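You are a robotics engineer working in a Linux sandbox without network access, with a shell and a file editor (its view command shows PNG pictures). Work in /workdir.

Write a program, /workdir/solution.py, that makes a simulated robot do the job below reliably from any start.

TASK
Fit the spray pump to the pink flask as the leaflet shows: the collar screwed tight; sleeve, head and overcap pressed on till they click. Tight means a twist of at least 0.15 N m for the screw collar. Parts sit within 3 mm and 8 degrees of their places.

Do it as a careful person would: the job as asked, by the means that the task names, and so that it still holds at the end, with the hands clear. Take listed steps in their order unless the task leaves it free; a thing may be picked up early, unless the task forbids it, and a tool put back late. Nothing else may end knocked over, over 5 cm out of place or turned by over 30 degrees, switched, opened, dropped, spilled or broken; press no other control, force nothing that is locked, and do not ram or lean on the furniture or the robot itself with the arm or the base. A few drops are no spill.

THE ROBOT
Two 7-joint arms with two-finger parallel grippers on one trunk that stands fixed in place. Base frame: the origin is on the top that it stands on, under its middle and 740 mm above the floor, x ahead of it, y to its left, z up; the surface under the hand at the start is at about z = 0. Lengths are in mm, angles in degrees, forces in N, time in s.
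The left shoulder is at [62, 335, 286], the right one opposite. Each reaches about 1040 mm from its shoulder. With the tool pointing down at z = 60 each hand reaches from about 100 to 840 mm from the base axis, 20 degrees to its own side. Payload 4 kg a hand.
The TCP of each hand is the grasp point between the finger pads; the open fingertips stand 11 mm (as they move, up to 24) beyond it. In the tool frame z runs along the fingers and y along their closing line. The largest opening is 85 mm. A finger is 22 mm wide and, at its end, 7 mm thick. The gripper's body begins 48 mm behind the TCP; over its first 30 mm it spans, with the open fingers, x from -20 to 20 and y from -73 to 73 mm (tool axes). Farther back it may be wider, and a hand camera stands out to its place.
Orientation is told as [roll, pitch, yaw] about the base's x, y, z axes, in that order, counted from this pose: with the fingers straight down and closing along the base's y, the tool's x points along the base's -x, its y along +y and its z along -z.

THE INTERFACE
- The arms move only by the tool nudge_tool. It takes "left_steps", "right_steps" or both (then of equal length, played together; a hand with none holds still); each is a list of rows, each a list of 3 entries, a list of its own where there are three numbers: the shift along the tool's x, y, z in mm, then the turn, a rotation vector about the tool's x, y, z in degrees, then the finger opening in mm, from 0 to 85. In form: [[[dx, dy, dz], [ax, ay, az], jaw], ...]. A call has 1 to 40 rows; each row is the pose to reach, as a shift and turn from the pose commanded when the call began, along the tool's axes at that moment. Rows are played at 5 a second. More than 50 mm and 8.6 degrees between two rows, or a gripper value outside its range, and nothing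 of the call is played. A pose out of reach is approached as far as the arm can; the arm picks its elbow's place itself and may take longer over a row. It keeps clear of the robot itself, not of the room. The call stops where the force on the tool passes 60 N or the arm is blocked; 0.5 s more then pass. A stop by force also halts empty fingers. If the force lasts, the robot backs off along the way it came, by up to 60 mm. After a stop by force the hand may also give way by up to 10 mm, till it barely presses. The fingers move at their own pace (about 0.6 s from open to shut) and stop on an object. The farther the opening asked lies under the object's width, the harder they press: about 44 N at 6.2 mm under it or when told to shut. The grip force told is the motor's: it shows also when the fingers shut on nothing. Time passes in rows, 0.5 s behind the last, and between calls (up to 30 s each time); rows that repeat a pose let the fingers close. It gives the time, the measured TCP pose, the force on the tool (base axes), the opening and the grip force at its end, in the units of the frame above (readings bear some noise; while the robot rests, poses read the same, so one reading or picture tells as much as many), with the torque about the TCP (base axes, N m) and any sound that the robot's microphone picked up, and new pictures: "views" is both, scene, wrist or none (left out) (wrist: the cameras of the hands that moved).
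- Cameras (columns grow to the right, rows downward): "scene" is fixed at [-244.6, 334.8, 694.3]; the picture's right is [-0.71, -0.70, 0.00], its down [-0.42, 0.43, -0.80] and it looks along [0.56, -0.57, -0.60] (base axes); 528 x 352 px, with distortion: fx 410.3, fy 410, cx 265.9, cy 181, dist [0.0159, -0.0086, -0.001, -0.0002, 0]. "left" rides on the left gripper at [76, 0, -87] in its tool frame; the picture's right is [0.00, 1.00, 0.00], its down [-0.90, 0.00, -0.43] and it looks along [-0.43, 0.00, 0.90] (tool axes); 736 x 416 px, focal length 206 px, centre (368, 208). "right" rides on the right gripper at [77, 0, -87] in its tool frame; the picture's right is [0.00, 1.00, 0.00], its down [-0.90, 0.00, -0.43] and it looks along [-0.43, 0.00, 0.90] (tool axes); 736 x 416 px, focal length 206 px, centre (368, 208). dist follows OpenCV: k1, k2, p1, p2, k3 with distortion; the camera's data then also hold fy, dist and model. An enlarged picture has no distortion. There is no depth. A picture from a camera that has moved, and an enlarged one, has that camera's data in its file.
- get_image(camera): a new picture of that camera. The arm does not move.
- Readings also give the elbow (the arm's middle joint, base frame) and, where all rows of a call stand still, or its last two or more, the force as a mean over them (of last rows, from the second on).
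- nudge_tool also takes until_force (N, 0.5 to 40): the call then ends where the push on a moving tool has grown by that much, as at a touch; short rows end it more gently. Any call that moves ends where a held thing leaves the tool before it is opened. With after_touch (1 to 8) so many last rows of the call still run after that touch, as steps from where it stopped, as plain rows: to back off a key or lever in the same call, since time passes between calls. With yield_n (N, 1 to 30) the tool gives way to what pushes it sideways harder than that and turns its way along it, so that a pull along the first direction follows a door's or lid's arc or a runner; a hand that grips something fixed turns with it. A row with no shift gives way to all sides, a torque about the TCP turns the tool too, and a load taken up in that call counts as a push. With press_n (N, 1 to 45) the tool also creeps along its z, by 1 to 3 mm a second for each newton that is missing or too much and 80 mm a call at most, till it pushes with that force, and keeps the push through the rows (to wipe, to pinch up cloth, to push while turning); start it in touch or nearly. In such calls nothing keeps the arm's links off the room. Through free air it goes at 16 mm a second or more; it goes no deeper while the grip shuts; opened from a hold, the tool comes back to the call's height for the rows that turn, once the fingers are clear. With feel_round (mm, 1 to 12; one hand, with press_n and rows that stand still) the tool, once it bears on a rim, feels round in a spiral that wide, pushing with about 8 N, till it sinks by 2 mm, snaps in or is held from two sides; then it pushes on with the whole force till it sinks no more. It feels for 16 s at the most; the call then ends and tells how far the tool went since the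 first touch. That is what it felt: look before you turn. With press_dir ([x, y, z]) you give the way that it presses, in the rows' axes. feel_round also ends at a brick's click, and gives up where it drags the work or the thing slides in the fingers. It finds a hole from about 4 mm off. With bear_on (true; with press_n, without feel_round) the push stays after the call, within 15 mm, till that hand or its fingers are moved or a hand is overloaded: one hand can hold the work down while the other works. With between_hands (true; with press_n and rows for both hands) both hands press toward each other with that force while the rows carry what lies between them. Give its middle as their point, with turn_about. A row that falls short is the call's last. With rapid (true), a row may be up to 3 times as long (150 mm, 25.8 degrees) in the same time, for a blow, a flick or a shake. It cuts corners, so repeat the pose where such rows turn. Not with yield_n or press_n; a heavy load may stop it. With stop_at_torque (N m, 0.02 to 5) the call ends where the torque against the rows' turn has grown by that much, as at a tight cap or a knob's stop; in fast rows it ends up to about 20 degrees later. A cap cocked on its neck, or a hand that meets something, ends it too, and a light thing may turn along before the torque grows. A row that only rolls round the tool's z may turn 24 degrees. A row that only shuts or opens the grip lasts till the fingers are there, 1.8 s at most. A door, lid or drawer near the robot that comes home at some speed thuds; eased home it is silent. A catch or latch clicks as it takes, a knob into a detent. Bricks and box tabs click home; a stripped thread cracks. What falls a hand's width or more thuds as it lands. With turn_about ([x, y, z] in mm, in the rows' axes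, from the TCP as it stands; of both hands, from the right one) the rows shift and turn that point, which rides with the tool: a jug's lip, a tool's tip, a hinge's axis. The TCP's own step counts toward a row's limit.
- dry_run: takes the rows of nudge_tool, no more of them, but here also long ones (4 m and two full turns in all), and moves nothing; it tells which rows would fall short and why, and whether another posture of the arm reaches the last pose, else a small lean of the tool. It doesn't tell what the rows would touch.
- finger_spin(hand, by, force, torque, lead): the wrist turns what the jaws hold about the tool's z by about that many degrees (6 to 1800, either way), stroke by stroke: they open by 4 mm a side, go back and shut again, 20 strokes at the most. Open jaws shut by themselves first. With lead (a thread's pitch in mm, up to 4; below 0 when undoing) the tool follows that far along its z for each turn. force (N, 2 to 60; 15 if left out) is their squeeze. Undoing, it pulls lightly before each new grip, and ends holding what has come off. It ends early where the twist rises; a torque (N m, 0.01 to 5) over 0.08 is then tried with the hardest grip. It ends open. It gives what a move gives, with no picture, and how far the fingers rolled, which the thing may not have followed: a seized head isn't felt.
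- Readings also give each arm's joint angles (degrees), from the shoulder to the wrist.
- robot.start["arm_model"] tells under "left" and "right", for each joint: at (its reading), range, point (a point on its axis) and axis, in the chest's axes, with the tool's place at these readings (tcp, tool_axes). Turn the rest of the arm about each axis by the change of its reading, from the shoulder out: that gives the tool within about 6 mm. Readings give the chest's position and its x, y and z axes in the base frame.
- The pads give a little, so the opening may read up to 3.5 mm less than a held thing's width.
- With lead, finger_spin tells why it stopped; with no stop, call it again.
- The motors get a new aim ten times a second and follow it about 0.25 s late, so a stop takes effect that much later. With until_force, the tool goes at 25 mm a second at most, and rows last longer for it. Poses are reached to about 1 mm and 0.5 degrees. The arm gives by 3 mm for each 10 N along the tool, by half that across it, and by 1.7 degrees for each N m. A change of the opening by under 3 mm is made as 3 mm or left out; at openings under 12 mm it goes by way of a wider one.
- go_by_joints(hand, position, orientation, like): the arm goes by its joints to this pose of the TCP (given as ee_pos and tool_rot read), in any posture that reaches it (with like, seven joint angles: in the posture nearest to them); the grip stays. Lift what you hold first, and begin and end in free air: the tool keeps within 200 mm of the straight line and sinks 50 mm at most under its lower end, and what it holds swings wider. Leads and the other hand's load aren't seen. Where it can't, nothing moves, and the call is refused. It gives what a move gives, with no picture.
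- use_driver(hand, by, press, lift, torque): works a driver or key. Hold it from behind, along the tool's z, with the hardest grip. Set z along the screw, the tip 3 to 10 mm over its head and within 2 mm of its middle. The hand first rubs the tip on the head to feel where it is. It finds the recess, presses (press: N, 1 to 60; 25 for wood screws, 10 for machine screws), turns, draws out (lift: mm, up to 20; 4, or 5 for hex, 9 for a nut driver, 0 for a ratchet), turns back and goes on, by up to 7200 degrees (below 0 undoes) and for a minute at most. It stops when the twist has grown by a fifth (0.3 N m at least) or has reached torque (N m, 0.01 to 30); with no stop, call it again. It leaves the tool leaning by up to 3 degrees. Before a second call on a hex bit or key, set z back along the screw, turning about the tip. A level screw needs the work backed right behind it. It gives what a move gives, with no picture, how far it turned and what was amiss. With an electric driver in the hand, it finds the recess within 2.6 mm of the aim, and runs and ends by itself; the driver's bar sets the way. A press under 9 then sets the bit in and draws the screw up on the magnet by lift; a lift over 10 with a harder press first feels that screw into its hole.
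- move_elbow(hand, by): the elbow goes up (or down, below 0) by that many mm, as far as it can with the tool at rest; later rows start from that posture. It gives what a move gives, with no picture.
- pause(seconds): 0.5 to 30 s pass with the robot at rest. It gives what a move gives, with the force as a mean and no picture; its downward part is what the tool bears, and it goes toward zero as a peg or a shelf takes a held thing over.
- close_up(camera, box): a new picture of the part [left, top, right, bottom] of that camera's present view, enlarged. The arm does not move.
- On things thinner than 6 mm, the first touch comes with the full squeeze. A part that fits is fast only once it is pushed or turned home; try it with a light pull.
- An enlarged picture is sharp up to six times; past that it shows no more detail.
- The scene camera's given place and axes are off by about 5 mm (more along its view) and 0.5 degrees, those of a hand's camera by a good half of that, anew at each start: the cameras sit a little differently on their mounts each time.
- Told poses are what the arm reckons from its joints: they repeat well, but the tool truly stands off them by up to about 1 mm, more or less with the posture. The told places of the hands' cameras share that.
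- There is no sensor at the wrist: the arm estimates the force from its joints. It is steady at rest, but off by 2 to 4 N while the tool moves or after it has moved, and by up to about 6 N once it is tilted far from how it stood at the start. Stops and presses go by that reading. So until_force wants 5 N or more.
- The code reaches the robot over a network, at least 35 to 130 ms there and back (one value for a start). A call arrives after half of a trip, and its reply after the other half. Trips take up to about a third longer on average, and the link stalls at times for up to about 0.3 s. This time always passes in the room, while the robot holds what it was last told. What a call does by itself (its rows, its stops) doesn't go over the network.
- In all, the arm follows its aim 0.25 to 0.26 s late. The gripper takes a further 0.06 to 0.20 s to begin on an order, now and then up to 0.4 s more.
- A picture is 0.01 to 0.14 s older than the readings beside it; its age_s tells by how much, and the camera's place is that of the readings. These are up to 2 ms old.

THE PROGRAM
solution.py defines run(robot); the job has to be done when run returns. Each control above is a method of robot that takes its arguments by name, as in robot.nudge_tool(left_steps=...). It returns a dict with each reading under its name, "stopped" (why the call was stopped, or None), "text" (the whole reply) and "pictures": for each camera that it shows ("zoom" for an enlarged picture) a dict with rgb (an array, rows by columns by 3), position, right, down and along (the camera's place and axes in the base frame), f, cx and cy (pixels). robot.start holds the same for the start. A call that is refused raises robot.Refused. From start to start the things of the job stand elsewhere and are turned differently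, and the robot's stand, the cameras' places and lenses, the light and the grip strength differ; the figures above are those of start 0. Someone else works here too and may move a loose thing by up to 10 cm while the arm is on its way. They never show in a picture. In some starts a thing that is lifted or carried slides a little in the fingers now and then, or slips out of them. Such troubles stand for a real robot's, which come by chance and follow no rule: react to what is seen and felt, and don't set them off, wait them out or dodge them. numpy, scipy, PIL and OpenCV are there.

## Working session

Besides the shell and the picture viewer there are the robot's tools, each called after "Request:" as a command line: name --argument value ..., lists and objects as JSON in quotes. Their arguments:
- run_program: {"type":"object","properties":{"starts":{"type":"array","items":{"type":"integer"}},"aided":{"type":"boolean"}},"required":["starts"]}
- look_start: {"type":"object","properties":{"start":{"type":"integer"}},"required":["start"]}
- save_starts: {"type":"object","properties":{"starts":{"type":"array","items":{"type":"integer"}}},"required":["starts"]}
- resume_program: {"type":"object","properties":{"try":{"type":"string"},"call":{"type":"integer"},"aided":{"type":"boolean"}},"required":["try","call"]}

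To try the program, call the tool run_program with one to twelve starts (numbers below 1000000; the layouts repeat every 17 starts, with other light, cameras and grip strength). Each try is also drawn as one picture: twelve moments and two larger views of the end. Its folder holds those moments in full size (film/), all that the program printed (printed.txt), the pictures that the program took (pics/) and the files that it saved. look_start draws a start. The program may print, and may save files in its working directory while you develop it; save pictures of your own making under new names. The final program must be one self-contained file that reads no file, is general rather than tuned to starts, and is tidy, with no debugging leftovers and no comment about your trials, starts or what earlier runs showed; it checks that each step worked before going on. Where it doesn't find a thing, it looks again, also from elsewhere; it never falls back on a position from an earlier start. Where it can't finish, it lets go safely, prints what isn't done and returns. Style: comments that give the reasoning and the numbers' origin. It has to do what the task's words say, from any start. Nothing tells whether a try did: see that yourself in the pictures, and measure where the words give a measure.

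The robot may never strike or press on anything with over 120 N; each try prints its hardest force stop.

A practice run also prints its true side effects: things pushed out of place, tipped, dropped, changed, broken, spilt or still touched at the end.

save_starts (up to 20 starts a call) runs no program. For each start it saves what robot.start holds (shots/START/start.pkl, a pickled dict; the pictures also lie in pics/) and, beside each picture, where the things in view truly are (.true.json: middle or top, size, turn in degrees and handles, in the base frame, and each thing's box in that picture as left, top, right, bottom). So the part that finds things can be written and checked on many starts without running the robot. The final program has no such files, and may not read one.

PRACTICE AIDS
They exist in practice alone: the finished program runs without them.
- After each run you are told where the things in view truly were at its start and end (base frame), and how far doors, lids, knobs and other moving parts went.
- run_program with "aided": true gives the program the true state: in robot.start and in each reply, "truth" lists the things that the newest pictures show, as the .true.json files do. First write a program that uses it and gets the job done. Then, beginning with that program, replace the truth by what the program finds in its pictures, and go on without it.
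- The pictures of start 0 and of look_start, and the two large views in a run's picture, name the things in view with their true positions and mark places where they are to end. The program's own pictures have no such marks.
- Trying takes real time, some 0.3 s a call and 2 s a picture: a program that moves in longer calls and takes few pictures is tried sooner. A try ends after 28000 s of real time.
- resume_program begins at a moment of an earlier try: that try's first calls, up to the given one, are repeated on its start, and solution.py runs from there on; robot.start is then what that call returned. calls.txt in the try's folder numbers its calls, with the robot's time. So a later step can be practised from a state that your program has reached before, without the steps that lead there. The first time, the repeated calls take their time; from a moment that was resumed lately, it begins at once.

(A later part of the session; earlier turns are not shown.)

```bash
cd /workdir && cat src/50_bench.py src/55_scout.py
```

```text
# ---------------------------------------------------------------------------
# Moving about and looking
# ---------------------------------------------------------------------------

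def in_the_way(solids, eye, target, radius):
    """Those solids that may hide some of what lies within radius of the target."""
    sight = np.linspace(target, eye, 25)
    slack = np.linalg.norm(eye - target) / 40
    return [solid for solid in solids if solid.distance(sight).min() < radius + slack]


class Bench:
    """Both arms, and what is known to stand on the table."""

    def __init__(self, robot):
        self.robot = robot
        self.arms = Arm(robot, "left"), Arm(robot, "right")
        self.things = {}

    def other(self, arm):
        return self.arms[arm is self.arms[0]]

    def solids(self, without=()):
        return TRUNK + [solid for key, solids in self.things.items() if key not in without for solid in solids]

    def around(self, arm, without=()):
        """All that an arm has to keep off."""
        other = self.other(arm)
        held = [other.held.moved(*other.pose)] if other.held else []
        return [TABLE] + self.solids(without) + other.solids() + held

    def unfold(self):
        """Brings both arms home with their elbows up, whatever posture they had."""
        for arm in self.arms:
            # go_by_joints may sink by 50 mm, and the leaflet is 265 high.
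            arm.play(line(arm.pose, arm.pose.raised_to(400), 40))
        waiting = sorted(self.arms, key=lambda arm: -arm.outward * arm.pose.origin[1])
        for arm in waiting * 2:
            if arm.pose.gap_to(arm.home)[0] > 10:
                try:
                    self.rehome(arm)
                except self.robot.Refused:
                    continue

    def rehome(self, arm):
        rpy = Rotation.from_matrix(arm.home.axes @ DOWN).as_euler("xyz", degrees=True)
        arm.read(self.robot.go_by_joints(
            hand=arm.side, position=arm.home.origin.tolist(), orientation=rpy.tolist(),
            like=[0, 15, 0, 80, 0, 90, 0]))

    def travel(self, arm, goal, without=(), then=()):
        """Takes the arm to a pose in free air; False if there is no way, or if it
        could not go on to the poses that are to come then."""
        poses = arm.route(goal, self.around(arm, without))
        if poses is None or not arm.can_follow(poses, then):
            return False
        arm.follow(poses)
        return True

    def rest(self, arm):
        if arm.pose.gap_to(arm.home)[0] > 10:
            if not self.travel(arm, arm.home):
                arm.play(line(arm.pose, arm.pose.raised_to(400), 40))
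            # The third joint shows how far the elbow has wandered to the side.
            if arm.pose.gap_to(arm.home)[0] > 10 or abs(arm.joints[2]) > 30:
                self.rehome(arm)

    def view(self, arm, points, margin, without=()):
        """A picture from where the arm is, with what may hide parts of it."""
        view, target = arm.picture(points, margin), points.mean(0)
        solids = self.solids(without) + self.other(arm).solids() + arm.solids()
        return view.behind(in_the_way(solids, view.eye, target, np.ptp(points, axis=0).max() + margin))

    def vantages(self, arm, points, distance, elevations, unlike, without, side):
        """Poses from which the arm's camera sees the points, with their costs.

        Later elevations in the list cost more, so does a bearing off the side asked
        for, and so does a line of sight within 60 degrees of one from an eye in unlike,
        since it tells little new.
        """
        target, solids, found = points.mean(0), self.solids(without) + self.other(arm).solids(), []
        now = arm.posture(arm.pose)
        for rank, elevation in enumerate(elevations):
            for bearing in (side or 0) + np.arange(0, 360, 30 if elevation < 90 else 360):
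                eye = target + distance * heading(bearing, elevation)
                apart = np.array([angle(eye - target, other - target) for other in unlike])
                if (apart < 20).any():
                    continue
                camera = arm.mount.but(eye=eye, solids=in_the_way(solids, eye, target, 40))
                cost = 0.6 * rank + 8 * camera.hidden(points).mean() + np.maximum(60 - apart, 0).sum() / 12
                cost += 0 if side is None else abs(wrap(bearing - side)) / 10
                for lean, yaw in itertools.product((0, 25), range(0, 360, 30)):
                    axes = swing(-UP, heading(bearing + 180, lean - 90)) @ turn(UP, yaw) @ DOWN
                    pose = Pose(eye - axes @ arm.mount.eye, axes)
                    u, v = arm.camera(pose).project(target)
                    # The fingers fill the picture from row 195 down.
                    if 90 < u < 646 and 65 < v < 150 and arm.strain(pose) < np.inf:
                        way = (np.linalg.norm(pose.origin - arm.pose.origin) / 400
                               + (abs(arm.posture(pose)[2] - now[2]) / 120 if now else 0))
                        found.append((cost + lean / 50 + arm.strain(pose) + way, pose))
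        return found

    def look(self, arm, points, margin, distance=200, elevations=(55, 70, 40), unlike=(), without=(), side=None):
        """A picture of the points from the best place that the arm can reach, or None."""
        for reach in (distance, 1.5 * distance):
            options, tries = self.vantages(arm, points, reach, elevations, unlike, without, side), 0
            for _, pose in sorted(options, key=lambda option: option[0]):
                outline = arm.outline(pose, hand_points(arm.jaw)[::3])
                if clearance(outline, self.around(arm)) > 20:
                    if self.travel(arm, pose):
                        return self.view(arm, points, margin, without)
                    tries += 1
                    if tries == 8:
                        break
        return None

    def looks(self, arm, count, points, margin, views=(), **options):
        """The views so far, and up to so many more from other sides."""
        views = list(views)
        for _ in range(count):
            view = self.look(arm, points, margin, unlike=[view.eye for view in views], **options)
            views += [view] if view else []
        if not views:
            raise Trouble("there is no place to look from")
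        return views

    def nearer(self, point):
        """The arm that has the easier reach to a point, with the other one at rest."""
        arm = min(self.arms, key=lambda arm: np.linalg.norm((point - arm.shoulder)[:2]))
        self.rest(self.other(arm))
        return arm


# ---------------------------------------------------------------------------
# Finding the things
# ---------------------------------------------------------------------------

class Scout(Bench):
    """Knows where the fixtures stand and where the loose parts were last seen."""

    def __init__(self, robot):
        super().__init__(robot)
        self.places, self.spots, self.loose = {}, {}, list(PARTS)
        self.rim, self.surveys = None, 0

    def stand(self, fixture, place):
        self.places[fixture] = place
        self.things[fixture] = [box for box in fixture.stood(*place) if box.most[2] > 1]

    def on_table(self, points):
        """Points given along and across the flask, +y toward the leaflet, in the base frame."""
        x, y, yaw = self.places[FLASK]
        return np.asarray(points, float) @ turn(UP, yaw).T + [x, y, 0]

    def explore(self):
        self.unfold()
        views = []
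        # Wide pictures from high up, where nothing can be in the arms' way.
        for x, y, height in ((480, 120, 420), (340, 200, 470), (580, 200, 400)):
            for arm in self.arms:
                views.append(arm.picture())
                if self.travel(arm, Pose(np.array([x, y * arm.outward, height], float),
                                         turn(UP, 180 - 90 * arm.outward) @ DOWN)):
                    views.append(arm.picture())
                self.rest(arm)
            flask, seen = place_fixture(FLASK, views, grid(450, 600, step=15) + [500, 0])
            leaflet, read = place_fixture(LEAFLET, views, grid(450, 600, step=40) + [500, 0], facing=flask)
            if seen > 0.25 and read > 0.4:
                break
        else:
            raise Trouble("the flask or the leaflet does not show")
        flask[2] += 180 * (abs(wrap(flask[2] - leaflet[2])) > 90)
        for fixture, place in ((FLASK, flask), (WALLS, flask), (LEAFLET, leaflet)):
            self.stand(fixture, place)
        self.rim = np.append(flask[:2], RIM)
        self.things[NECK] = [Piece(NECK, self.rim)]
        for arm in self.arms:
            self.calibrate(arm)
        self.survey(views)

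    def calibrate(self, arm):
        """Pictures of the neck from several rolls, heights and sides tell the camera's
        place on the hand apart from the neck's place on the table."""
        self.rest(self.other(arm))
        outward, views, neck = azimuth(self.rim - arm.shoulder), [], self.rim + grid(8, 8, 0, step=8)
        for shift in (0, 25):
            for roll, height in ((-135, 60), (-45, 100), (45, 60), (135 - 2 * shift, 100)):
                pose = Pose(self.rim + (height + shift) * UP, turn(UP, outward + 180 + roll + shift) @ DOWN)
                if self.travel(arm, pose):
                    views.append(self.view(arm, neck, 18, [NECK]))
            for distance, elevation in ((220, 45), (320, 65)):
                views = self.looks(arm, 1, neck, 18, views, distance=distance, elevations=(elevation, 55),
                                   without=[NECK])
            found = calibrate(views, self.rim)
            if found:
                arm.camera_error, self.rim = found
                self.things[NECK] = [Piece(NECK, self.rim)]
                self.stand(FLASK, np.append(self.rim[:2], self.places[FLASK][2]))
                return
        raise Trouble("the flask's neck does not show")

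    def survey(self, wide=()):
        """Pictures the table tile by tile, to place the holders and to spot the loose parts.
        Each survey looks from other places, and every third takes in the table's ends."""
        shift = (0, 70, -70)[self.surveys % 3]
        columns = np.arange(-330, 331, 220) if self.surveys % 3 < 2 else np.arange(-550, 551, 220)
        rows = (-90, 90) if self.surveys % 3 < 2 else (-230, -60, 110)
        self.surveys += 1
        tiles = []
        for i, x in enumerate(columns):
            for y in rows[::(-1) ** i]:
                tile = self.on_table(grid(110, 90, 0, step=45) + [x + shift / 2, y, 0])
                arm = self.nearer(tile.mean(0))
                view = self.look(arm, tile, 8, 400, (90, 75, 60, 45) if shift == 0 else (75, 90, 60, 45))
                if view:
                    tiles.append(view.but(solids=arm.solids() + self.other(arm).solids()))
        self.stand(FLASK, refine_fixture(FLASK, tiles, self.places[FLASK], off=3))
        area, taken = self.on_table(grid(420, 170, 0, step=12))[:, :2], list(self.things[FLASK])
        for holder in HOLDERS:
            place, seen = place_fixture(holder, tiles + list(wide), area, taken)
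            if seen > 0.35:
                self.stand(holder, refine_fixture(holder, tiles, place))
            taken += self.things.get(holder, [])
        glass, stand, *tabs = self.things[FLASK]
        covers = self.solids([FLASK, WALLS, *HOLDERS, *PARTS]) + [glass, *tabs]
        wood = [stand] + [box for holder in HOLDERS for box in self.things.get(holder, [])]
        table = Box((-740, -415, -1), (740, 415, 200), self.on_table([0, 0, 0]), turn(UP, self.places[FLASK][2]))
        self.spots = sightings([tile.behind(covers) for tile in tiles], self.loose, wood, table)
        for part, spots in self.spots.items():
            # How it lies is not known yet, so the hands keep off all that it may take up.
            reach = max(part.shape.radius, min(part.shape.high / 2, 14)) + 5
            self.things[part] = [Box(spot - [reach, reach, 30], spot + reach) for spot in spots[:1]]

    def levels(self, point, radius):
        """The heights on which a part may rest near a point."""
        levels = {0}
        for fixture in (FLASK, *HOLDERS):
            for box in self.things.get(fixture, []):
                if box.distance(np.append(point[:2], box.centre[2])) < radius and box.most[2] < point[2] + 25:
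                    levels |= {round(box.most[2]), *fixture.floors}
        return sorted(levels)

    def examine(self, part, point):
        """How the part lies near a point, or None if it isn't there."""
        arm, shape = self.nearer(point), part.shape
        levels, perched = self.levels(point, shape.radius), np.linalg.norm(point - self.rim) < 45
        if perched:
            # On the neck it may have caught at any height.
            levels += list(point[2] - shape.middle + np.arange(-12, 13, 4))
        points = point + grid(5, 5, 3, step=3)
        # Of the pump body in its socket only the top shows, but it may lie flat, too.
        margin = Piece(shape, point).size / 2 + 10 if point[2] < 60 else 30
        views = self.looks(arm, 2, points, margin, without=[part])
        best, flipped = recognise(part, views, point, levels)
        if best.support > 0.3 and (best.support < 0.5 or part is not SPRING and best.score < flipped.score + 8):
            # Only a look at one of its ends tells which end that is.
            sideways = [point + sign * 200 * unit(np.cross(best.piece.axis, UP) + 0.8 * UP) for sign in (1, -1)]
            view = self.look(arm, points, margin, elevations=(40, 55), without=[part],
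                             unlike=[view.eye for view in views] + sideways)
            views += [view] if view else []
            best, flipped = recognise(part, views, point, levels)
        if best.support < 0.45 or colour_share(part, views, best.piece) < 0.2:
            return None
        for holder in HOLDERS:
            if clearance(best.piece.rings(), self.things.get(holder, [])) < 20:
                self.stand(holder, refine_fixture(
                    holder, [view.but(solids=[best.piece]) for view in views], self.places[holder], off=2))
        # The level that it rests on is known better than the cameras tell its height.
        drops = np.array(levels) - best.piece.rings(24)[:, 2].min()
        drop = drops[np.argmin(np.abs(drops))]
        return best.piece.shifted(drop * UP * (abs(drop) < 3.5 and not perched))

    def locate(self, part):
        """Finds a loose part: where it was last seen, and else by surveying anew."""
        for attempt in range(5):
            if attempt:
                self.survey()
            for point in self.spots[part][:3 if attempt else 1]:
                piece = self.examine(part, point)
                if piece:
                    self.things[part], self.spots[part] = [piece], [piece.at(part.shape.high / 2)]
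                    return piece
        raise Missing(f"the {part.name} is nowhere to be seen")
```

```bash
cd /workdir && cat src/60_handling.py
```

```text
# ---------------------------------------------------------------------------
# Picking up and setting down
# ---------------------------------------------------------------------------

# How far the hand stands back from a grasp for its last look.
STAND_BACK = 45.0

Grasp = namedtuple("Grasp", "arm piece hold spin opening")


class Hands:
    """An open or shut gripper's surface, as its fingers and the bulk behind them."""

    def __init__(self, *openings):
        points = np.concatenate([hand_points(opening) for opening in openings])
        front = points[:, 2] > fingertip(max(openings)) - 42
        self.fingers, self.bulk = points[front], hand_points(max(openings))
        self.bulk = self.bulk[self.bulk[:, 2] <= fingertip(max(openings)) - 42]

    def room(self, pose, solids):
        """The gap to the solids. The bulk is known less well than the fingers, by 4 mm."""
        return min(clearance(pose.place(self.fingers), solids), clearance(pose.place(self.bulk), solids) - 4)


class Handler(Scout):
    """Takes loose parts, however they lie, and brings them to a goal.

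    Goals are pairs of a piece and the hand's spin about it.
    """

    def __init__(self, robot):
        super().__init__(robot)
        # How wide the fingers open to let go.
        self.opening = 0.0

    def fitted(self):
        """The neck and the parts that are on it, as keys of things."""
        return [NECK] + [part for part in PARTS if part not in self.loose]

    def placings(self, arm, held, opening, goals, without, rise=45):
        """The poses that bring a held piece to a goal and so far over it, with
        their costs, the easiest first."""
        options = []
        for goal, spin in goals:
            pose = pose_for(held, goal, spin)
            if pose.tilt < 100:
                # From underneath, the camera would not see where the part goes.
                under = max(-pose.axes[2, 0] - 0.3, 0)
                options.append((max(arm.strain(pose), arm.strain(pose.shifted(rise * UP)))
                                + pose.tilt / 60 + 2 * under, pose))
        hands, solids = Hands(opening), [TABLE] + self.solids(without)
        for cost, pose in sorted(options, key=lambda option: option[0]):
            if cost < np.inf and hands.room(pose, solids) > 0.3:
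                gap = clearance(arm.outline(pose, hands.bulk), solids)
                if gap > 8:
                    yield cost, pose

    def table_goals(self, arm, piece, lying):
        """Goals on the free spot of the table that is handiest for an arm."""
        spots, solids = self.on_table(grid(360, 150, 0, step=30)), self.solids(self.loose[:1])
        room = np.min([solid.distance(spots + 15 * UP) for solid in solids], axis=0)
        spot = spots[np.argmax(3 * np.minimum(room, 110) - np.linalg.norm(spots - piece.centre, axis=1) / 5
                               - np.abs(np.linalg.norm((spots - arm.shoulder)[:, :2], axis=1) - 400) / 2)]
        shape = piece.shape
        if not lying:
            return [(Piece(shape, spot), spin) for spin in range(0, 360, 20)]
        return [(Piece(shape, spot + shape.radius * UP - shape.middle * heading(bearing), heading(bearing)), spin)
                for bearing in range(0, 360, 20) for spin in (0, 180)]

    def grasps(self, part, piece, goals, lying, free):
        """Grasps that are clear of everything both here and at an arm's goals, the best first."""
        pieces = [piece, piece.flipped()] if part is SPRING else [piece]
        without = [part] + self.fitted()
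        near = [solid for solid in self.solids([part]) if solid.distance(piece.centre) < 400]
        families = [holds(part, lean, lying, free) for lean in range(-165, 181, 15)]
        if lying and part.shape.squat:
            families += [end_holds(part, sign) for sign in (1, -1)]
        queue, count = [], itertools.count()
        for ways, arm in itertools.product(filter(None, families), self.arms):
            placing = next(self.placings(arm, ways[0].held, ways[0].span + 10, goals[arm], without), None)
            for end, spin in itertools.product(pieces, range(0, 360, 6)) if placing else ():
                pose = pose_for(ways[0].held, end, spin)
                if pose.tilt < 70:
                    back = pose.shifted(-STAND_BACK * pose.axes[:, 2])
                    # Far over on the other side, the other arm is in the way.
                    across = max(-arm.outward * pose.wrist[1] - 120, 0) / 50
                    cost = placing[0] + across + pose.tilt / 25 + max(
                        arm.strain(pose), arm.strain(back), arm.strain(back.shifted(80 * UP)))
                    if cost < np.inf:
                        queue.append((cost + ways[0].cost, next(count), Grasp(arm, end, None, spin, None), ways))
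        heapq.heapify(queue)
        hands = {(width, gap): Hands(width, span + gap) for gap in (10, 5)
                 for width, span in {hold[2:] for ways in families for hold in ways}}

        # Each stance waits in the queue with the least that it may cost, and
        # returns to it with its true cost once its best hold is known.
        offered = {arm: [] for arm in self.arms}
        while queue:
            least, _, grasp, ways = heapq.heappop(queue)
            # Whoever asks for more could not get to those before, nor will to their like.
            stance, before = pose_for(ways[0].held, grasp.piece, grasp.spin), offered[grasp.arm]
            if len(before) == 15 or any(stance.gap_to(other)[1] < 14 for other in before):
                continue
            if grasp.hold:
                before.append(stance)
                yield grasp
                continue
            best = np.inf, None
            for hold in ways:
                if hold.cost >= best[0]:
                    break
                pose = pose_for(hold.held, grasp.piece, grasp.spin)
                hand = hands[hold.width, 10]
                low = (hand.fingers @ pose.axes[2]).min() + pose.origin[2]
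                if low < 0.2 or (hand.bulk @ pose.axes[2]).min() + pose.origin[2] < 4:
                    continue
                for gap in (10, 5):
                    room = hands[hold.width, gap].room(pose, near)
                    cost = hold.cost + max(5 - room, 0) + (10 - gap) / 5 + max(1.5 - low, 0) / 3
                    if (room > 0.7 and cost < best[0]
                            and clearance(hold.held.rings(16), hand_boxes(hold.width + 1)) > 0):
                        best = cost, grasp._replace(hold=hold, opening=hold.span + gap)
                    if room > 5 or room < -3:
                        break
                if room < -30:
                    break
            if best[1]:
                heapq.heappush(queue, (least - ways[0].cost + best[0], next(count), best[1], ways))

    def pick(self, part, piece, goals, lying, free):
        """Takes the part in a grasp that suits the goals. Gives the arm, or None if there is no such grasp."""
        for grasp in self.grasps(part, piece, goals, lying, free):
            arm, pose = grasp.arm, pose_for(grasp.hold.held, grasp.piece, grasp.spin)
            back = pose.shifted(-STAND_BACK * pose.axes[:, 2])
            self.rest(self.other(arm))
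            arm.set_jaw(grasp.opening)
            self.opening = grasp.opening
            if self.travel(arm, back, then=[pose, pose.shifted(90 * UP)]):
                self.take(part, grasp)
                return arm
        return None

    def sharpen(self, arm, part, piece):
        """A piece's place by a look from the posture of the grasp. That shares the
        grasp's errors, and shows whether the part is still there."""
        rings = piece.rings()
        view = self.view(arm, rings[rings[:, 2] > piece.most[2] - 45], 10, [part])
        views = [for_fitting(part, view, piece.centre)]
        piece, _ = search(views, piece, grid(6, 6, 0, step=0.3))
        yaw = 2 * abs(np.sin(np.radians(piece.tilt))) + 0.02
        piece = nudged(piece, refine(lambda x: [(views[0], nudged(piece, x))], [1, 1, 0.02, yaw, 0.02]))
        if support(views, piece)[0] < 0.33:
            raise Trouble(f"the {part.name} has been moved")
        return piece

    def grip(self, arm, part, width):
        # 4 mm under its width make about 19 N.
        arm.set_jaw(max(width - 4, 0))
        if not width - 2.5 < arm.opening < width + 2:
            raise Trouble(f"the fingers did not close on the {part.name}")

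    def check_hold(self, arm, part):
        if not arm.gripping():
            raise Trouble(f"the {part.name} has slipped out of the fingers")

    def take(self, part, grasp):
        arm, hold = grasp.arm, grasp.hold
        piece = self.sharpen(arm, part, grasp.piece)
        pose = pose_for(hold.held, piece, grasp.spin)
        near = pose.shifted(-min(piece.most[2] - piece.least[2] + 8, 30) * pose.axes[:, 2])
        arm.follow(line(arm.pose, near, 10))
        arm.settle(near)
        if not arm.feel(pose, 7):
            # Touching the table a little early does no harm.
            if arm.pose.gap_to(pose)[0] > 2.5:
                raise Trouble(f"the fingers met something beside the {part.name}")
        else:
            arm.settle(pose)
        self.grip(arm, part, hold.width)
        arm.held = piece.seen_from(*arm.pose)
        del self.things[part]
        # Straight up, and slowly till it is out of any socket.
        clear = max([box.most[2] for box in self.solids() if box.distance(piece.centre) < 1], default=0)
        first = arm.pose.shifted((max(clear - piece.least[2], 0) + 12) * UP)
        arm.follow(line(arm.pose, first, 6) + line(first, first.shifted(25 * UP), 15))

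    def carry(self, arm, goals, rise):
        """Takes what the arm holds to so far over the first goal that it can get to; gives the pose at that goal."""
        for by_home in (False, True):
            if by_home and not self.travel(arm, arm.home):
                break
            options = self.placings(arm, arm.held, self.opening, goals, self.fitted(), rise)
            for _, pose in itertools.islice(options, 24):
                if self.travel(arm, pose.shifted(rise * UP), then=[pose]):
                    return pose
        raise Trouble("there is no way to carry the part")

    def let_go(self, arm):
        arm.held = None
        arm.set_jaw(max(self.opening, arm.opening + 5))
        arm.back_off(STAND_BACK)

    def set_down(self, arm, part, goals):
        """Puts the held part on the table, feeling for it."""
        pose = self.carry(arm, goals, 45)
        arm.follow(line(arm.pose, pose.shifted(12 * UP), 8))
        arm.feel(pose.shifted(-2 * UP), 5)
        piece = arm.held.moved(*arm.pose)
        self.things[part], self.spots[part] = [piece], [piece.centre]
        self.let_go(arm)

    def fetch(self, part, goals):
        """Gets a part into a hand so that it can go to the goals; gives that arm. If it
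        lies amiss for that, it is first stood up or laid down in a free place."""
        for _ in range(4):
            piece = self.locate(part)
            arm = self.pick(part, piece, dict.fromkeys(self.arms, goals), False, part.free)
            if arm:
                return arm
            for lying in (False, True) if part.shape.squat else (True,):
                halfway = {arm: self.table_goals(arm, piece, lying) for arm in self.arms}
                arm = self.pick(part, piece, halfway, lying, 1)
                if arm:
                    self.set_down(arm, part, halfway[arm])
                    break
            else:
                break
        raise Trouble(f"there is no way to take the {part.name}")

    def withdraw(self, part):
        """After a trouble: sets down what a hand still holds, and takes both hands away."""
        for arm in self.arms:
            if arm.held and arm.gripping():
                piece = arm.held.moved(*arm.pose)
                arm.play(line(arm.pose, arm.pose.shifted(max(RIM + 45 - piece.least[2], 0) * UP), 8))
                for lying in (False, True) if part.shape.squat else (True, False):
                    with suppress(Trouble):
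                        if arm.held:
                            self.set_down(arm, part, self.table_goals(arm, piece, lying))
            elif arm.pose.gap_to(arm.home)[0] > 10:
                if arm.held:
                    self.spots[part] = [arm.pose.origin * [1, 1, 0] + 10 * UP]
                self.let_go(arm)
        for arm in self.arms:
            with suppress(Trouble, self.robot.Refused):
                self.rest(arm)
```

```bash
cd /workdir && cat src/70_job.py; cat dev/log.py; cat dev/sub.py; cat dev/L
```

```text
# ---------------------------------------------------------------------------
# The job
# ---------------------------------------------------------------------------

# What each part has to be centred on.
MATES = {SEAL: NECK, BODY: SEAL, SPRING: BODY, PISTON: BODY, COLLAR: PISTON,
         SLEEVE: COLLAR, HEAD: PISTON, OVERCAP: SLEEVE}
# The opening at which the fingertips bear on a part's top, and pass what stands out of it.
PRESSING = {SEAL: 12, BODY: 8, PISTON: 0, SLEEVE: 18.5, HEAD: 0, OVERCAP: 10}
CLICKING = (SLEEVE, HEAD, OVERCAP)
# These rub from the first millimetre on; so hard (N) they are pushed while still held.
RUBBING = {SEAL: 22, PISTON: 22, HEAD: 10}
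# Well over the 0.15 N m that count as tight; the thread's pitch in mm.
TORQUE, PITCH = 0.25, 2.5


class Fitter(Handler):
    def stack(self, last=None):
        """The pieces on the neck that may show from outside."""
        keys = sorted((key for key in self.fitted() if key is not SPRING), key=lambda key: key is last)
        return [self.things[key][0] for key in keys]

    def upright(self, part, height):
        return Piece(part.shape, self.rim + height * UP)

    def goals(self, part):
        return [(self.upright(part, part.let_go), spin) for spin in range(0, 360, 15)]

    def align(self, arm, part):
        """Both cameras look at the held part over its mate. Gives the pose in which it is let go."""
        piece, stack, observer = arm.held.moved(*arm.pose), self.stack(MATES[part]), self.other(arm)
        if part is SPRING:
            piece.shape = WIRE
        own, mate = piece.rings(8), stack[-1].rings(8)
        points = np.concatenate([own, mate[mate[:, 2] > stack[-1].most[2] - 10]])
        views = self.looks(observer, 2, points, 8, elevations=(30, 45, 60), without=self.fitted())
        self.rest(observer)
        views.insert(0, self.view(arm, points, 8, self.fitted()))
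        # The flask has a millimetre of play in its stand, which is in the offset.
        piece, share, offset = fit_in_hand(views, piece, arm.pose.axes, stack)
        if share < (0.22 if part is SPRING else 0.3):
            raise Trouble(f"the {part.name} does not sit in the fingers as it should")
        arm.held = piece.seen_from(*arm.pose)
        axes = swing(piece.axis, UP) @ arm.pose.axes
        return Pose(self.rim + offset + part.let_go * UP - axes @ arm.held.foot, axes)

    def slip(self, arm):
        """By how much the held part has shifted in the hand's own picture."""
        piece = arm.held.moved(*arm.pose)
        view = self.view(arm, piece.rings(8), 8)
        shifts = grid(6, 6, 0, step=0.15) @ view.axes.T
        total = scores([view], piece, shifts, piece.shape.detail) - 0.5 * np.linalg.norm(shifts, axis=1)
        return np.linalg.norm(shifts[np.argmax(total)])

    def insert(self, arm, part, pose):
        """Lowers the held part to the pose, or as far as the fingers allow; False if it doesn't go in."""
        hands, depth = Hands(arm.opening, self.opening), part.entry - part.let_go
        centred = pose.shifted(self.upright(part, part.let_go).foot - arm.held.moved(*pose).foot)
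        for short in np.arange(0, depth - 2.4, 0.25):
            if hands.room(centred.shifted(short * UP), self.solids()) > 0.8:
                break
        else:
            raise Trouble(f"the {part.name} sits too deep in the fingers")
        above, end = pose.shifted((depth + 1.5) * UP), pose.shifted(short * UP)
        arm.settle(above.raised_to(arm.pose.origin[2]))
        if not arm.feel(above, 8):
            return False
        arm.settle(above)
        self.check_hold(arm, part)
        if self.slip(arm) > 1:
            return False
        if part in RUBBING:
            # From here on it sticks: to lift it for another try would lift the flask.
            arm.push(end, lambda force: force > RUBBING[part])
            return True
        arm.feel(end, 12)
        self.check_hold(arm, part)
        return arm.pose.origin[2] - pose.origin[2] < max(min(depth - 2, short + 2.5), depth / 2)

    def put_on(self, arm, part):
        rise = max(piece.most[2] for piece in self.stack()) + 12 - RIM - part.let_go
        self.carry(arm, self.goals(part), rise)
        for _ in range(5):
            self.check_hold(arm, part)
            pose = self.align(arm, part)
            hover = pose.shifted(rise * UP)
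            distance, turned = arm.pose.gap_to(hover)
            if distance > 25 or turned > 12:
                self.carry(arm, self.goals(part), rise)
            elif distance < 4 and turned < 3 and self.insert(arm, part, pose):
                self.things[part] = [arm.held.moved(*arm.pose)]
                self.let_go(arm)
                return
            else:
                arm.follow(line(arm.pose, hover, 4))
        raise Trouble(f"the {part.name} does not go on")

    def free_arm(self):
        """The arm that is out already, or else the nearer one."""
        return next((arm for arm in self.arms if arm.pose.gap_to(arm.home)[0] > 10), None) or self.nearer(self.rim)

    def inspect(self, part):
        """The part as it stands on the neck, or None if it doesn't."""
        points = self.upright(part, part.seat + 3).rings(8)
        views = self.looks(self.free_arm(), 2, points[points[:, 2] > RIM - 15], 12, elevations=(40, 55, 30),
                           without=[part] + self.fitted())
        views = [view.behind(self.stack()) for view in views]
        # How much of it shows depends on its height, so the fit starts from several.
        pieces = [settled(views, self.upright(part, height), (2, 2))
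                  for height in np.arange(part.seat, min(part.entry, part.seat + 20), 3)]
        if max(support(views, piece)[0] for piece in pieces) < 0.5:
            perched = self.upright(part, part.entry - 2)
            pieces += [settled(views, nudged(perched, np.append(0 * UP, tip * heading(bearing)[:2])), (6, 6))
                       for tip in (11, 22) for bearing in range(0, 360, 45)]
        piece = max(pieces, key=lambda piece: support(views, piece)[1])
        # A part that sticks askew is pressed straight; a loose one is taken off again.
        if (support(views, piece)[0] < 0.35 or colour_share(part, views, piece) < 0.25
                or piece.tilt > (30 if part in RUBBING else 10)):
            return None
        self.things[part] = [piece]
        return piece

    def reach_down(self, part, piece, opening, height, aside=0, twist=0):
        """Brings a hand straight down till its fingertips are at a height of a piece on
        the neck, with room for its wrist to twist by so much. Gives the arm."""
        held, options = Piece(part.shape, [0, aside, fingertip(opening) + height], -UP), []
        goals = [(Piece(part.shape, piece.centre - part.shape.middle * UP), spin) for spin in range(0, 360, 20)]
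        rise = part.shape.high - height + 30
        for arm in self.arms:
            for cost, pose in self.placings(arm, held, opening, goals, [part] + self.fitted(), rise):
                halfway = arm.posture(Pose(pose.origin, turn(UP, twist / 2) @ pose.axes))
                options.append((cost + abs(halfway[2]) / 40 + (arm is not self.free_arm()), arm, pose))
        for _, arm, pose in sorted(options, key=lambda option: option[0])[:12]:
            self.rest(self.other(arm))
            if self.travel(arm, pose.shifted(rise * UP), then=[pose]):
                break
        else:
            raise Trouble(f"no hand gets over the {part.name}")
        # Open fingers leave the camera a view of it.
        arm.set_jaw(max(opening, 2 * part.shape.radius + 10))
        pose = pose.shifted((self.sharpen(arm, part, piece).centre - piece.centre) * [1, 1, 0])
        arm.set_jaw(opening)
        self.opening = opening
        above = pose.shifted((max(part.shape.high - height, 0) + 3) * UP)
        arm.follow(line(arm.pose, above, 10))
        arm.settle(above)
        if not arm.feel(pose, 8):
            raise Trouble(f"the fingers met something over the {part.name}")
        arm.settle(pose)
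        return arm

    def press(self, part, piece):
        """Pushes a part home with the fingertips, and no harder than that takes."""
        # The piston's thin stem goes under one finger, not into the crack between both.
        over = piece.most[2] - piece.centre[2] + part.shape.middle + 2
        arm = self.reach_down(part, piece, PRESSING[part], over, aside=3.5 * (part is PISTON))
        home = RIM + part.seat + part.shape.high + fingertip(PRESSING[part])

        def enough(force):
            return force > 10 and (self.clicked() if part in CLICKING else arm.pose.origin[2] < home + 0.5)

        arm.push(arm.pose.shifted((home - 3.5 - arm.pose.origin[2]) * UP), enough)
        arm.back_off(STAND_BACK)

    def clicked(self):
        return any(arm.clicked for arm in self.arms)

    def screw(self, piece):
        """Screws the collar down; True once it is tight."""
        width = 2 * COLLAR.shape.radius
        arm = self.reach_down(COLLAR, piece, width + 10, 6)
        self.grip(arm, COLLAR, width)
        # One turn more than its height asks for lets it find the thread's start.
        degrees = 360 * (max(piece.foot[2] - RIM - COLLAR.seat, 0) / PITCH + 1)
        reply = arm.read(self.robot.finger_spin(hand=arm.side, by=degrees, force=20, torque=TORQUE, lead=PITCH))
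        arm.jaw = arm.opening
        self.let_go(arm)
        return "torque asked for" in reply["text"]

    def label_side(self):
        """The bearing of the flask's label: the broad side that shows less pink."""
        pink = {}
        for sign in (1, -1):
            points = self.on_table(grid(12, 0, 12, step=4) + [0, 19 * sign, 67])
            side = self.places[FLASK][2] + 90 * sign
            view = self.look(self.free_arm(), points, 20, elevations=(45, 30), side=side)
            pink[side] = sampled(view, coloured(view, "pink"), points)[0].mean() if view else 0.5
        return min(pink, key=pink.get)

    def nozzle(self, piece, front):
        """The nozzle's bearing, from a look that has it near the head's middle."""
        sides = [front + by for by in (0, 120, -120, 180, 60, -60)]
        while sides:
            side = sides.pop(0)
            view = self.look(self.free_arm(), piece.rings(8), 8, 160, (30, 45), without=[HEAD], side=side)
            dark, bearing = nozzle_in(view, piece) if view else (0, 0)
            if dark > 0.25:
                if abs(wrap(bearing - azimuth(view.eye - piece.foot))) < 45 or abs(wrap(bearing - side)) < 20:
                    return bearing
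                sides.insert(0, bearing)
        raise Trouble("the head's nozzle does not show")

    def aim(self, piece):
        """Turns the loose head on its stem till the nozzle faces the label's side, as on the leaflet."""
        front, width = self.label_side(), 2 * HEAD.shape.radius
        for _ in range(4):
            twist = wrap(front - self.nozzle(piece, front))
            if abs(twist) < 3.5:
                return
            arm = self.reach_down(HEAD, piece, width + 10, 4, twist=twist)
            self.grip(arm, HEAD, width)
            arm.follow([Pose(arm.pose.origin, turn(UP, by) @ arm.pose.axes)
                        for by in np.linspace(0, twist, int(abs(twist) / 6) + 2)])
            self.let_go(arm)
        raise Trouble("the head does not turn")

    def spring_is_in(self):
        """Seen from straight above, the pump body's black floor fills its bore,
        unless the spring's ring takes up half of that."""
        body = self.things[BODY][0]
        view = self.look(self.free_arm(), body.at(body.shape.high) + grid(4, 4, 0, step=4), 10, 170, (90,),
                         without=self.fitted())
        if view is None:
            # The hand has felt it go in, and there is no better evidence to be had.
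            return True
        top = search([view], body, grid(3, 3, 0, step=0.15))[0].at(body.shape.high)
        bore = grid(2.8, 2.8, 0, step=0.2)
        inside, flange = (sampled(view, view.rgb.mean(2), top + points)[0]
                          for points in (bore[np.linalg.norm(bore, axis=1) < 2.8], grid(6, 6, 0, step=6)))
        return (inside < 0.3 * np.median(flange)).mean() < 0.78

    def is_home(self, part, piece):
        """With a margin for the measurement's error, inside the 3 mm and 8 degrees allowed."""
        return piece is not None and abs(piece.centre[2] - self.upright(part, part.seat).centre[2]) < 1.8 \
            and piece.tilt < 6

    def fasten(self, part):
        """Brings a part home that has been put on. True if it is, None if it isn't on at all."""
        if part is SPRING:
            return self.spring_is_in() or None
        piece = self.inspect(part)
        if piece is None:
            return None
        if part is COLLAR:
            if not self.screw(piece):
                return False
        elif part in (BODY, PISTON) and self.is_home(part, piece):
            return True
        else:
            if part is HEAD and not self.clicked():
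                self.aim(piece)
            self.press(part, piece)
        return self.is_home(part, self.inspect(part)) and (part not in CLICKING or self.clicked())

    def install(self, part):
        for arm in self.arms:
            arm.clicked = False
        on = False
        for _ in range(7):
            try:
                if not on:
                    self.put_on(self.fetch(part, self.goals(part)), part)
                    on = True
                home = self.fasten(part)
                if home:
                    self.things[part] = [self.upright(part, part.seat)]
                    self.loose.remove(part)
                    return
                if home is None:
                    on, self.spots[part] = False, [self.upright(part, part.entry).centre]
            except (Trouble, self.robot.Refused) as trouble:
                print(f"Trying again, as {trouble}.")
                self.withdraw(part)
        raise Trouble(f"the {part.name} does not go home")


def run(robot):
    fitter = Fitter(robot)
    try:
        fitter.explore()
        for part in PARTS:
            fitter.install(part)
    except (Trouble, Missing, robot.Refused) as trouble:
        print(f"Stopped, as {trouble}. Not fitted: {', '.join(part.name for part in fitter.loose)}.")
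    fitter.withdraw((fitter.loose or PARTS)[0])


# ---- DEV ONLY -------------------------------------------------------------
import os, pickle, time, json, traceback
np.set_printoptions(precision=2, suppress=True, legacy='1.21')
TRUTH = {}; NOW = [0.0, 0]
TN = dict(zip(PARTS, ['neck seal','pump body','pump spring','pump piston','screw collar','collar sleeve','spray head','spray overcap']))
_print = print
def log(*a):
    with open('log.txt', 'a') as f: _print(f'{NOW[0]:5.0f} [{NOW[1]}]', *a, file=f)
def print(*a): log('PRINT', *a); _print(*a)
class Spy:
    STD = ('time', 'left_', 'right_', 'chest', 'head pan', 'left joints', 'right joints')
    def __init__(s, robot):
        s.r, s.start, s.Refused = robot, robot.start, robot.Refused
        s.note(robot.start)
    def note(s, r):
        for t in r.get('truth') or []: TRUTH[t['name']] = t
        if 'time' in r: NOW[0] = float(r['time'])
    def __getattr__(s, name):
        def call(**kw):
            NOW[1] += 1
            try: r = getattr(s.r, name)(**kw)
            except s.Refused as e: log('   ! REFUSED', name, str(e)[:200]); raise
            s.note(r)
            x = ' | '.join(l for l in r['text'].split('\n') if l and not l.startswith(s.STD) and not l.startswith('stops so far'))
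            if name not in ('close_up', 'get_image') and x and (name != 'dry_run' or 'short' in x): log('   !', name, x[:230])
            return r
        return call
def brief(x):
    if isinstance(x, (Part, Fixture)): return x.name
    if isinstance(x, Arm): return x.side
    if isinstance(x, Piece): return f'<{x.foot} ax{x.axis}>'
    if isinstance(x, Pose): return f'({x.origin} t{x.tilt:.1f} y{azimuth(x.axes[:,0]):.0f})'
    if isinstance(x, Grasp): return f'G({x.arm.side} held{brief(x.hold.held)} spin{x.spin} open{x.opening:.0f})'
    if isinstance(x, Answer): return f'A({x.score:.0f} {x.support:.2f} {brief(x.piece)})'
    if isinstance(x, View): return 'V'
    if isinstance(x, (float, np.floating)): return f'{x:.2f}'
    if isinstance(x, np.ndarray): return str(x) if x.size <= 6 else '..'
    if isinstance(x, (list, tuple)): return '[' + ' '.join(brief(y) for y in x) + ']' if len(x) <= 3 else f'[{len(x)}]'
    if isinstance(x, dict): return '{}'
    return str(x)
def truth(a):
    for x in a:
        if isinstance(x, Piece): x = next((p for p in PARTS if p.shape is x.shape), None)
        if isinstance(x, Part) and TN[x] in TRUTH: t = TRUTH[TN[x]]; return f"  T{t['centre']} tilt{t['tilt']} z{t['foot_top_z']}" + (f" yaw{t.get('yaw')}" if x is HEAD else '')
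    return ''
def _strip(x):
    if isinstance(x, View): return x.but(cache={})
    if isinstance(x, list): return [_strip(y) for y in x]
    return x.name if isinstance(x, Part) else x
class _P(pickle.Pickler):
    def reducer_override(s, o):
        if isinstance(o, (View, Box, Piece, Shape)): return dict, ({'_cls': type(o).__name__, **o.__dict__},)
        return NotImplemented
def keep(tag, a):
    os.makedirs('k', exist_ok=True); _P(open(f'k/{NOW[1]:04d}_{tag}.pkl', 'wb')).dump([_strip(x) for x in a])
def traced(f, name, method, save=False, extra=None, args=True):
    def g(*a, **k):
        b = a[1:] if method else a
        if save: keep(name + ''.join('_' + x.name.split()[-1] for x in b[:1] if isinstance(x, Part)), b)
        t0 = time.process_time()
        try: r = f(*a, **k)
        except Exception as e: log(name, *map(brief, b), 'RAISED', repr(e)[:150] + truth(b)); raise
        log(name, *(map(brief, b) if args else ()), '->', brief(r), extra(*a) if extra else '', truth(b), f'cpu{time.process_time()-t0:.0f}' if time.process_time() - t0 > 3 else '')
        return r
    return g
def _forces(s, *a): return ' '.join(f'F{x.force}' for x in s.arms if x.pose.gap_to(x.home)[0] > 10)
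for n, e in dict(unfold=None, calibrate=lambda s, a: f'{a.camera_error} rim{s.rim}', survey=lambda s, *a: ' '.join(f'{k.name}{v}' for k, v in s.places.items()) + '\n        ' + ' '.join(f'{k.name}{v[0].round() if v else None}' for k, v in s.spots.items()),
                 examine=None, sharpen=None, take=lambda s, p, g: f'w{g.arm.opening} {brief(g.arm.pose)}', carry=None, set_down=None, withdraw=None, rehome=None, align=lambda s, a, p: f'now{brief(a.pose)} held{brief(a.held)}', slip=None,
                 insert=lambda s, a, *r: f'at{a.pose.origin} F{a.force}', inspect=None, reach_down=None, press=None, screw=None, label_side=None, nozzle=None, install=None).items():
    setattr(Fitter, n, traced(getattr(Fitter, n), n, True, extra=e))
for n, sv in dict(recognise=False, fit_in_hand=True, nozzle_in=True).items(): globals()[n] = traced(globals()[n], n, False, sv, args=False)
_cs = colour_share
def colour_share(part, views, piece):
    r = _cs(part, views, piece); keep('seen_' + part.name.split()[-1], [part, views, piece]); log(f'   colour {r:.2f} support {support([for_fitting(part, v, piece.centre) for v in views], piece)[0]:.2f}'); return r
_pick = Fitter.pick
def pick(s, part, piece, goals, lying, free):
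    r = _pick(s, part, piece, goals, lying, free)
    if r is None: log('pick NONE', part.name, lying, free)
    return r
Fitter.pick = pick
_look = Fitter.look
def look(s, arm, points, *a, **k):
    r = _look(s, arm, points, *a, **k)
    if r is None: log('look NONE', arm.side, points.mean(0))
    return r
Fitter.look = look
_play = Arm.play
def play(s, poses, rest=2, **o):
    r = _play(s, poses, rest, **o)
    if (rest == 1 and not o) or (o and np.linalg.norm(s.force) > 6): log(f'      {s.pose.origin} F{s.force}')
    return r
Arm.play = play
_install = Fitter.install
def install(s, part):
    _install(s, part)
    if part is BODY and TRUTH: log('EMPTY', s.spring_is_in())
Fitter.install = install
_sampled = sampled
_sii = Fitter.spring_is_in
def spring_is_in(s):
    global sampled
    got = []
    def sampled(*a): got.append(_sampled(*a)); return got[-1]
    r = _sii(s); sampled = _sampled
    if got: log('   bore', np.percentile(got[-2][0], [10, 30, 50, 70, 90]), np.median(got[-1][0]), (got[-2][0] < .3 * np.median(got[-1][0])).mean())
    return r
Fitter.spring_is_in = spring_is_in
_run = run
def run(robot):
    try: _run(Spy(robot))
    except Exception: log(traceback.format_exc()); raise
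    log('END cpu', time.process_time())
def sub(f,a,b):
    f='/workdir/'+f; s=open(f).read(); assert s.count(a)==1,(f,a,s.count(a)); open(f,'w').write(s.replace(a,b))
def cut(f,a,b,new):
    """replace from the start of a up to (not including) b; b None = end"""
    f='/workdir/'+f; s=open(f).read(); i=s.index(a); j=len(s) if b is None else s.index(b,i); open(f,'w').write(s[:i]+new+s[j:])
#!/bin/bash
# L run from to  -> log lines between sim times, without dry_run/recognise noise
awk -v a=${2:-0} -v b=${3:-99999} '$1+0>=a && $1+0<=b && $2 ~ /^\[/' /workdir/runs/$1/log.txt | grep -v -E "${4:-dry_run|recognise|colour|sharpen|fit_in_hand|rehome}" | sed -E 's/ +/ /g; s/\[ /[/g; s/([0-9])\. /\1 /g; s/\.0([],])/\1/g' | cut -c1-${W:-190}
```

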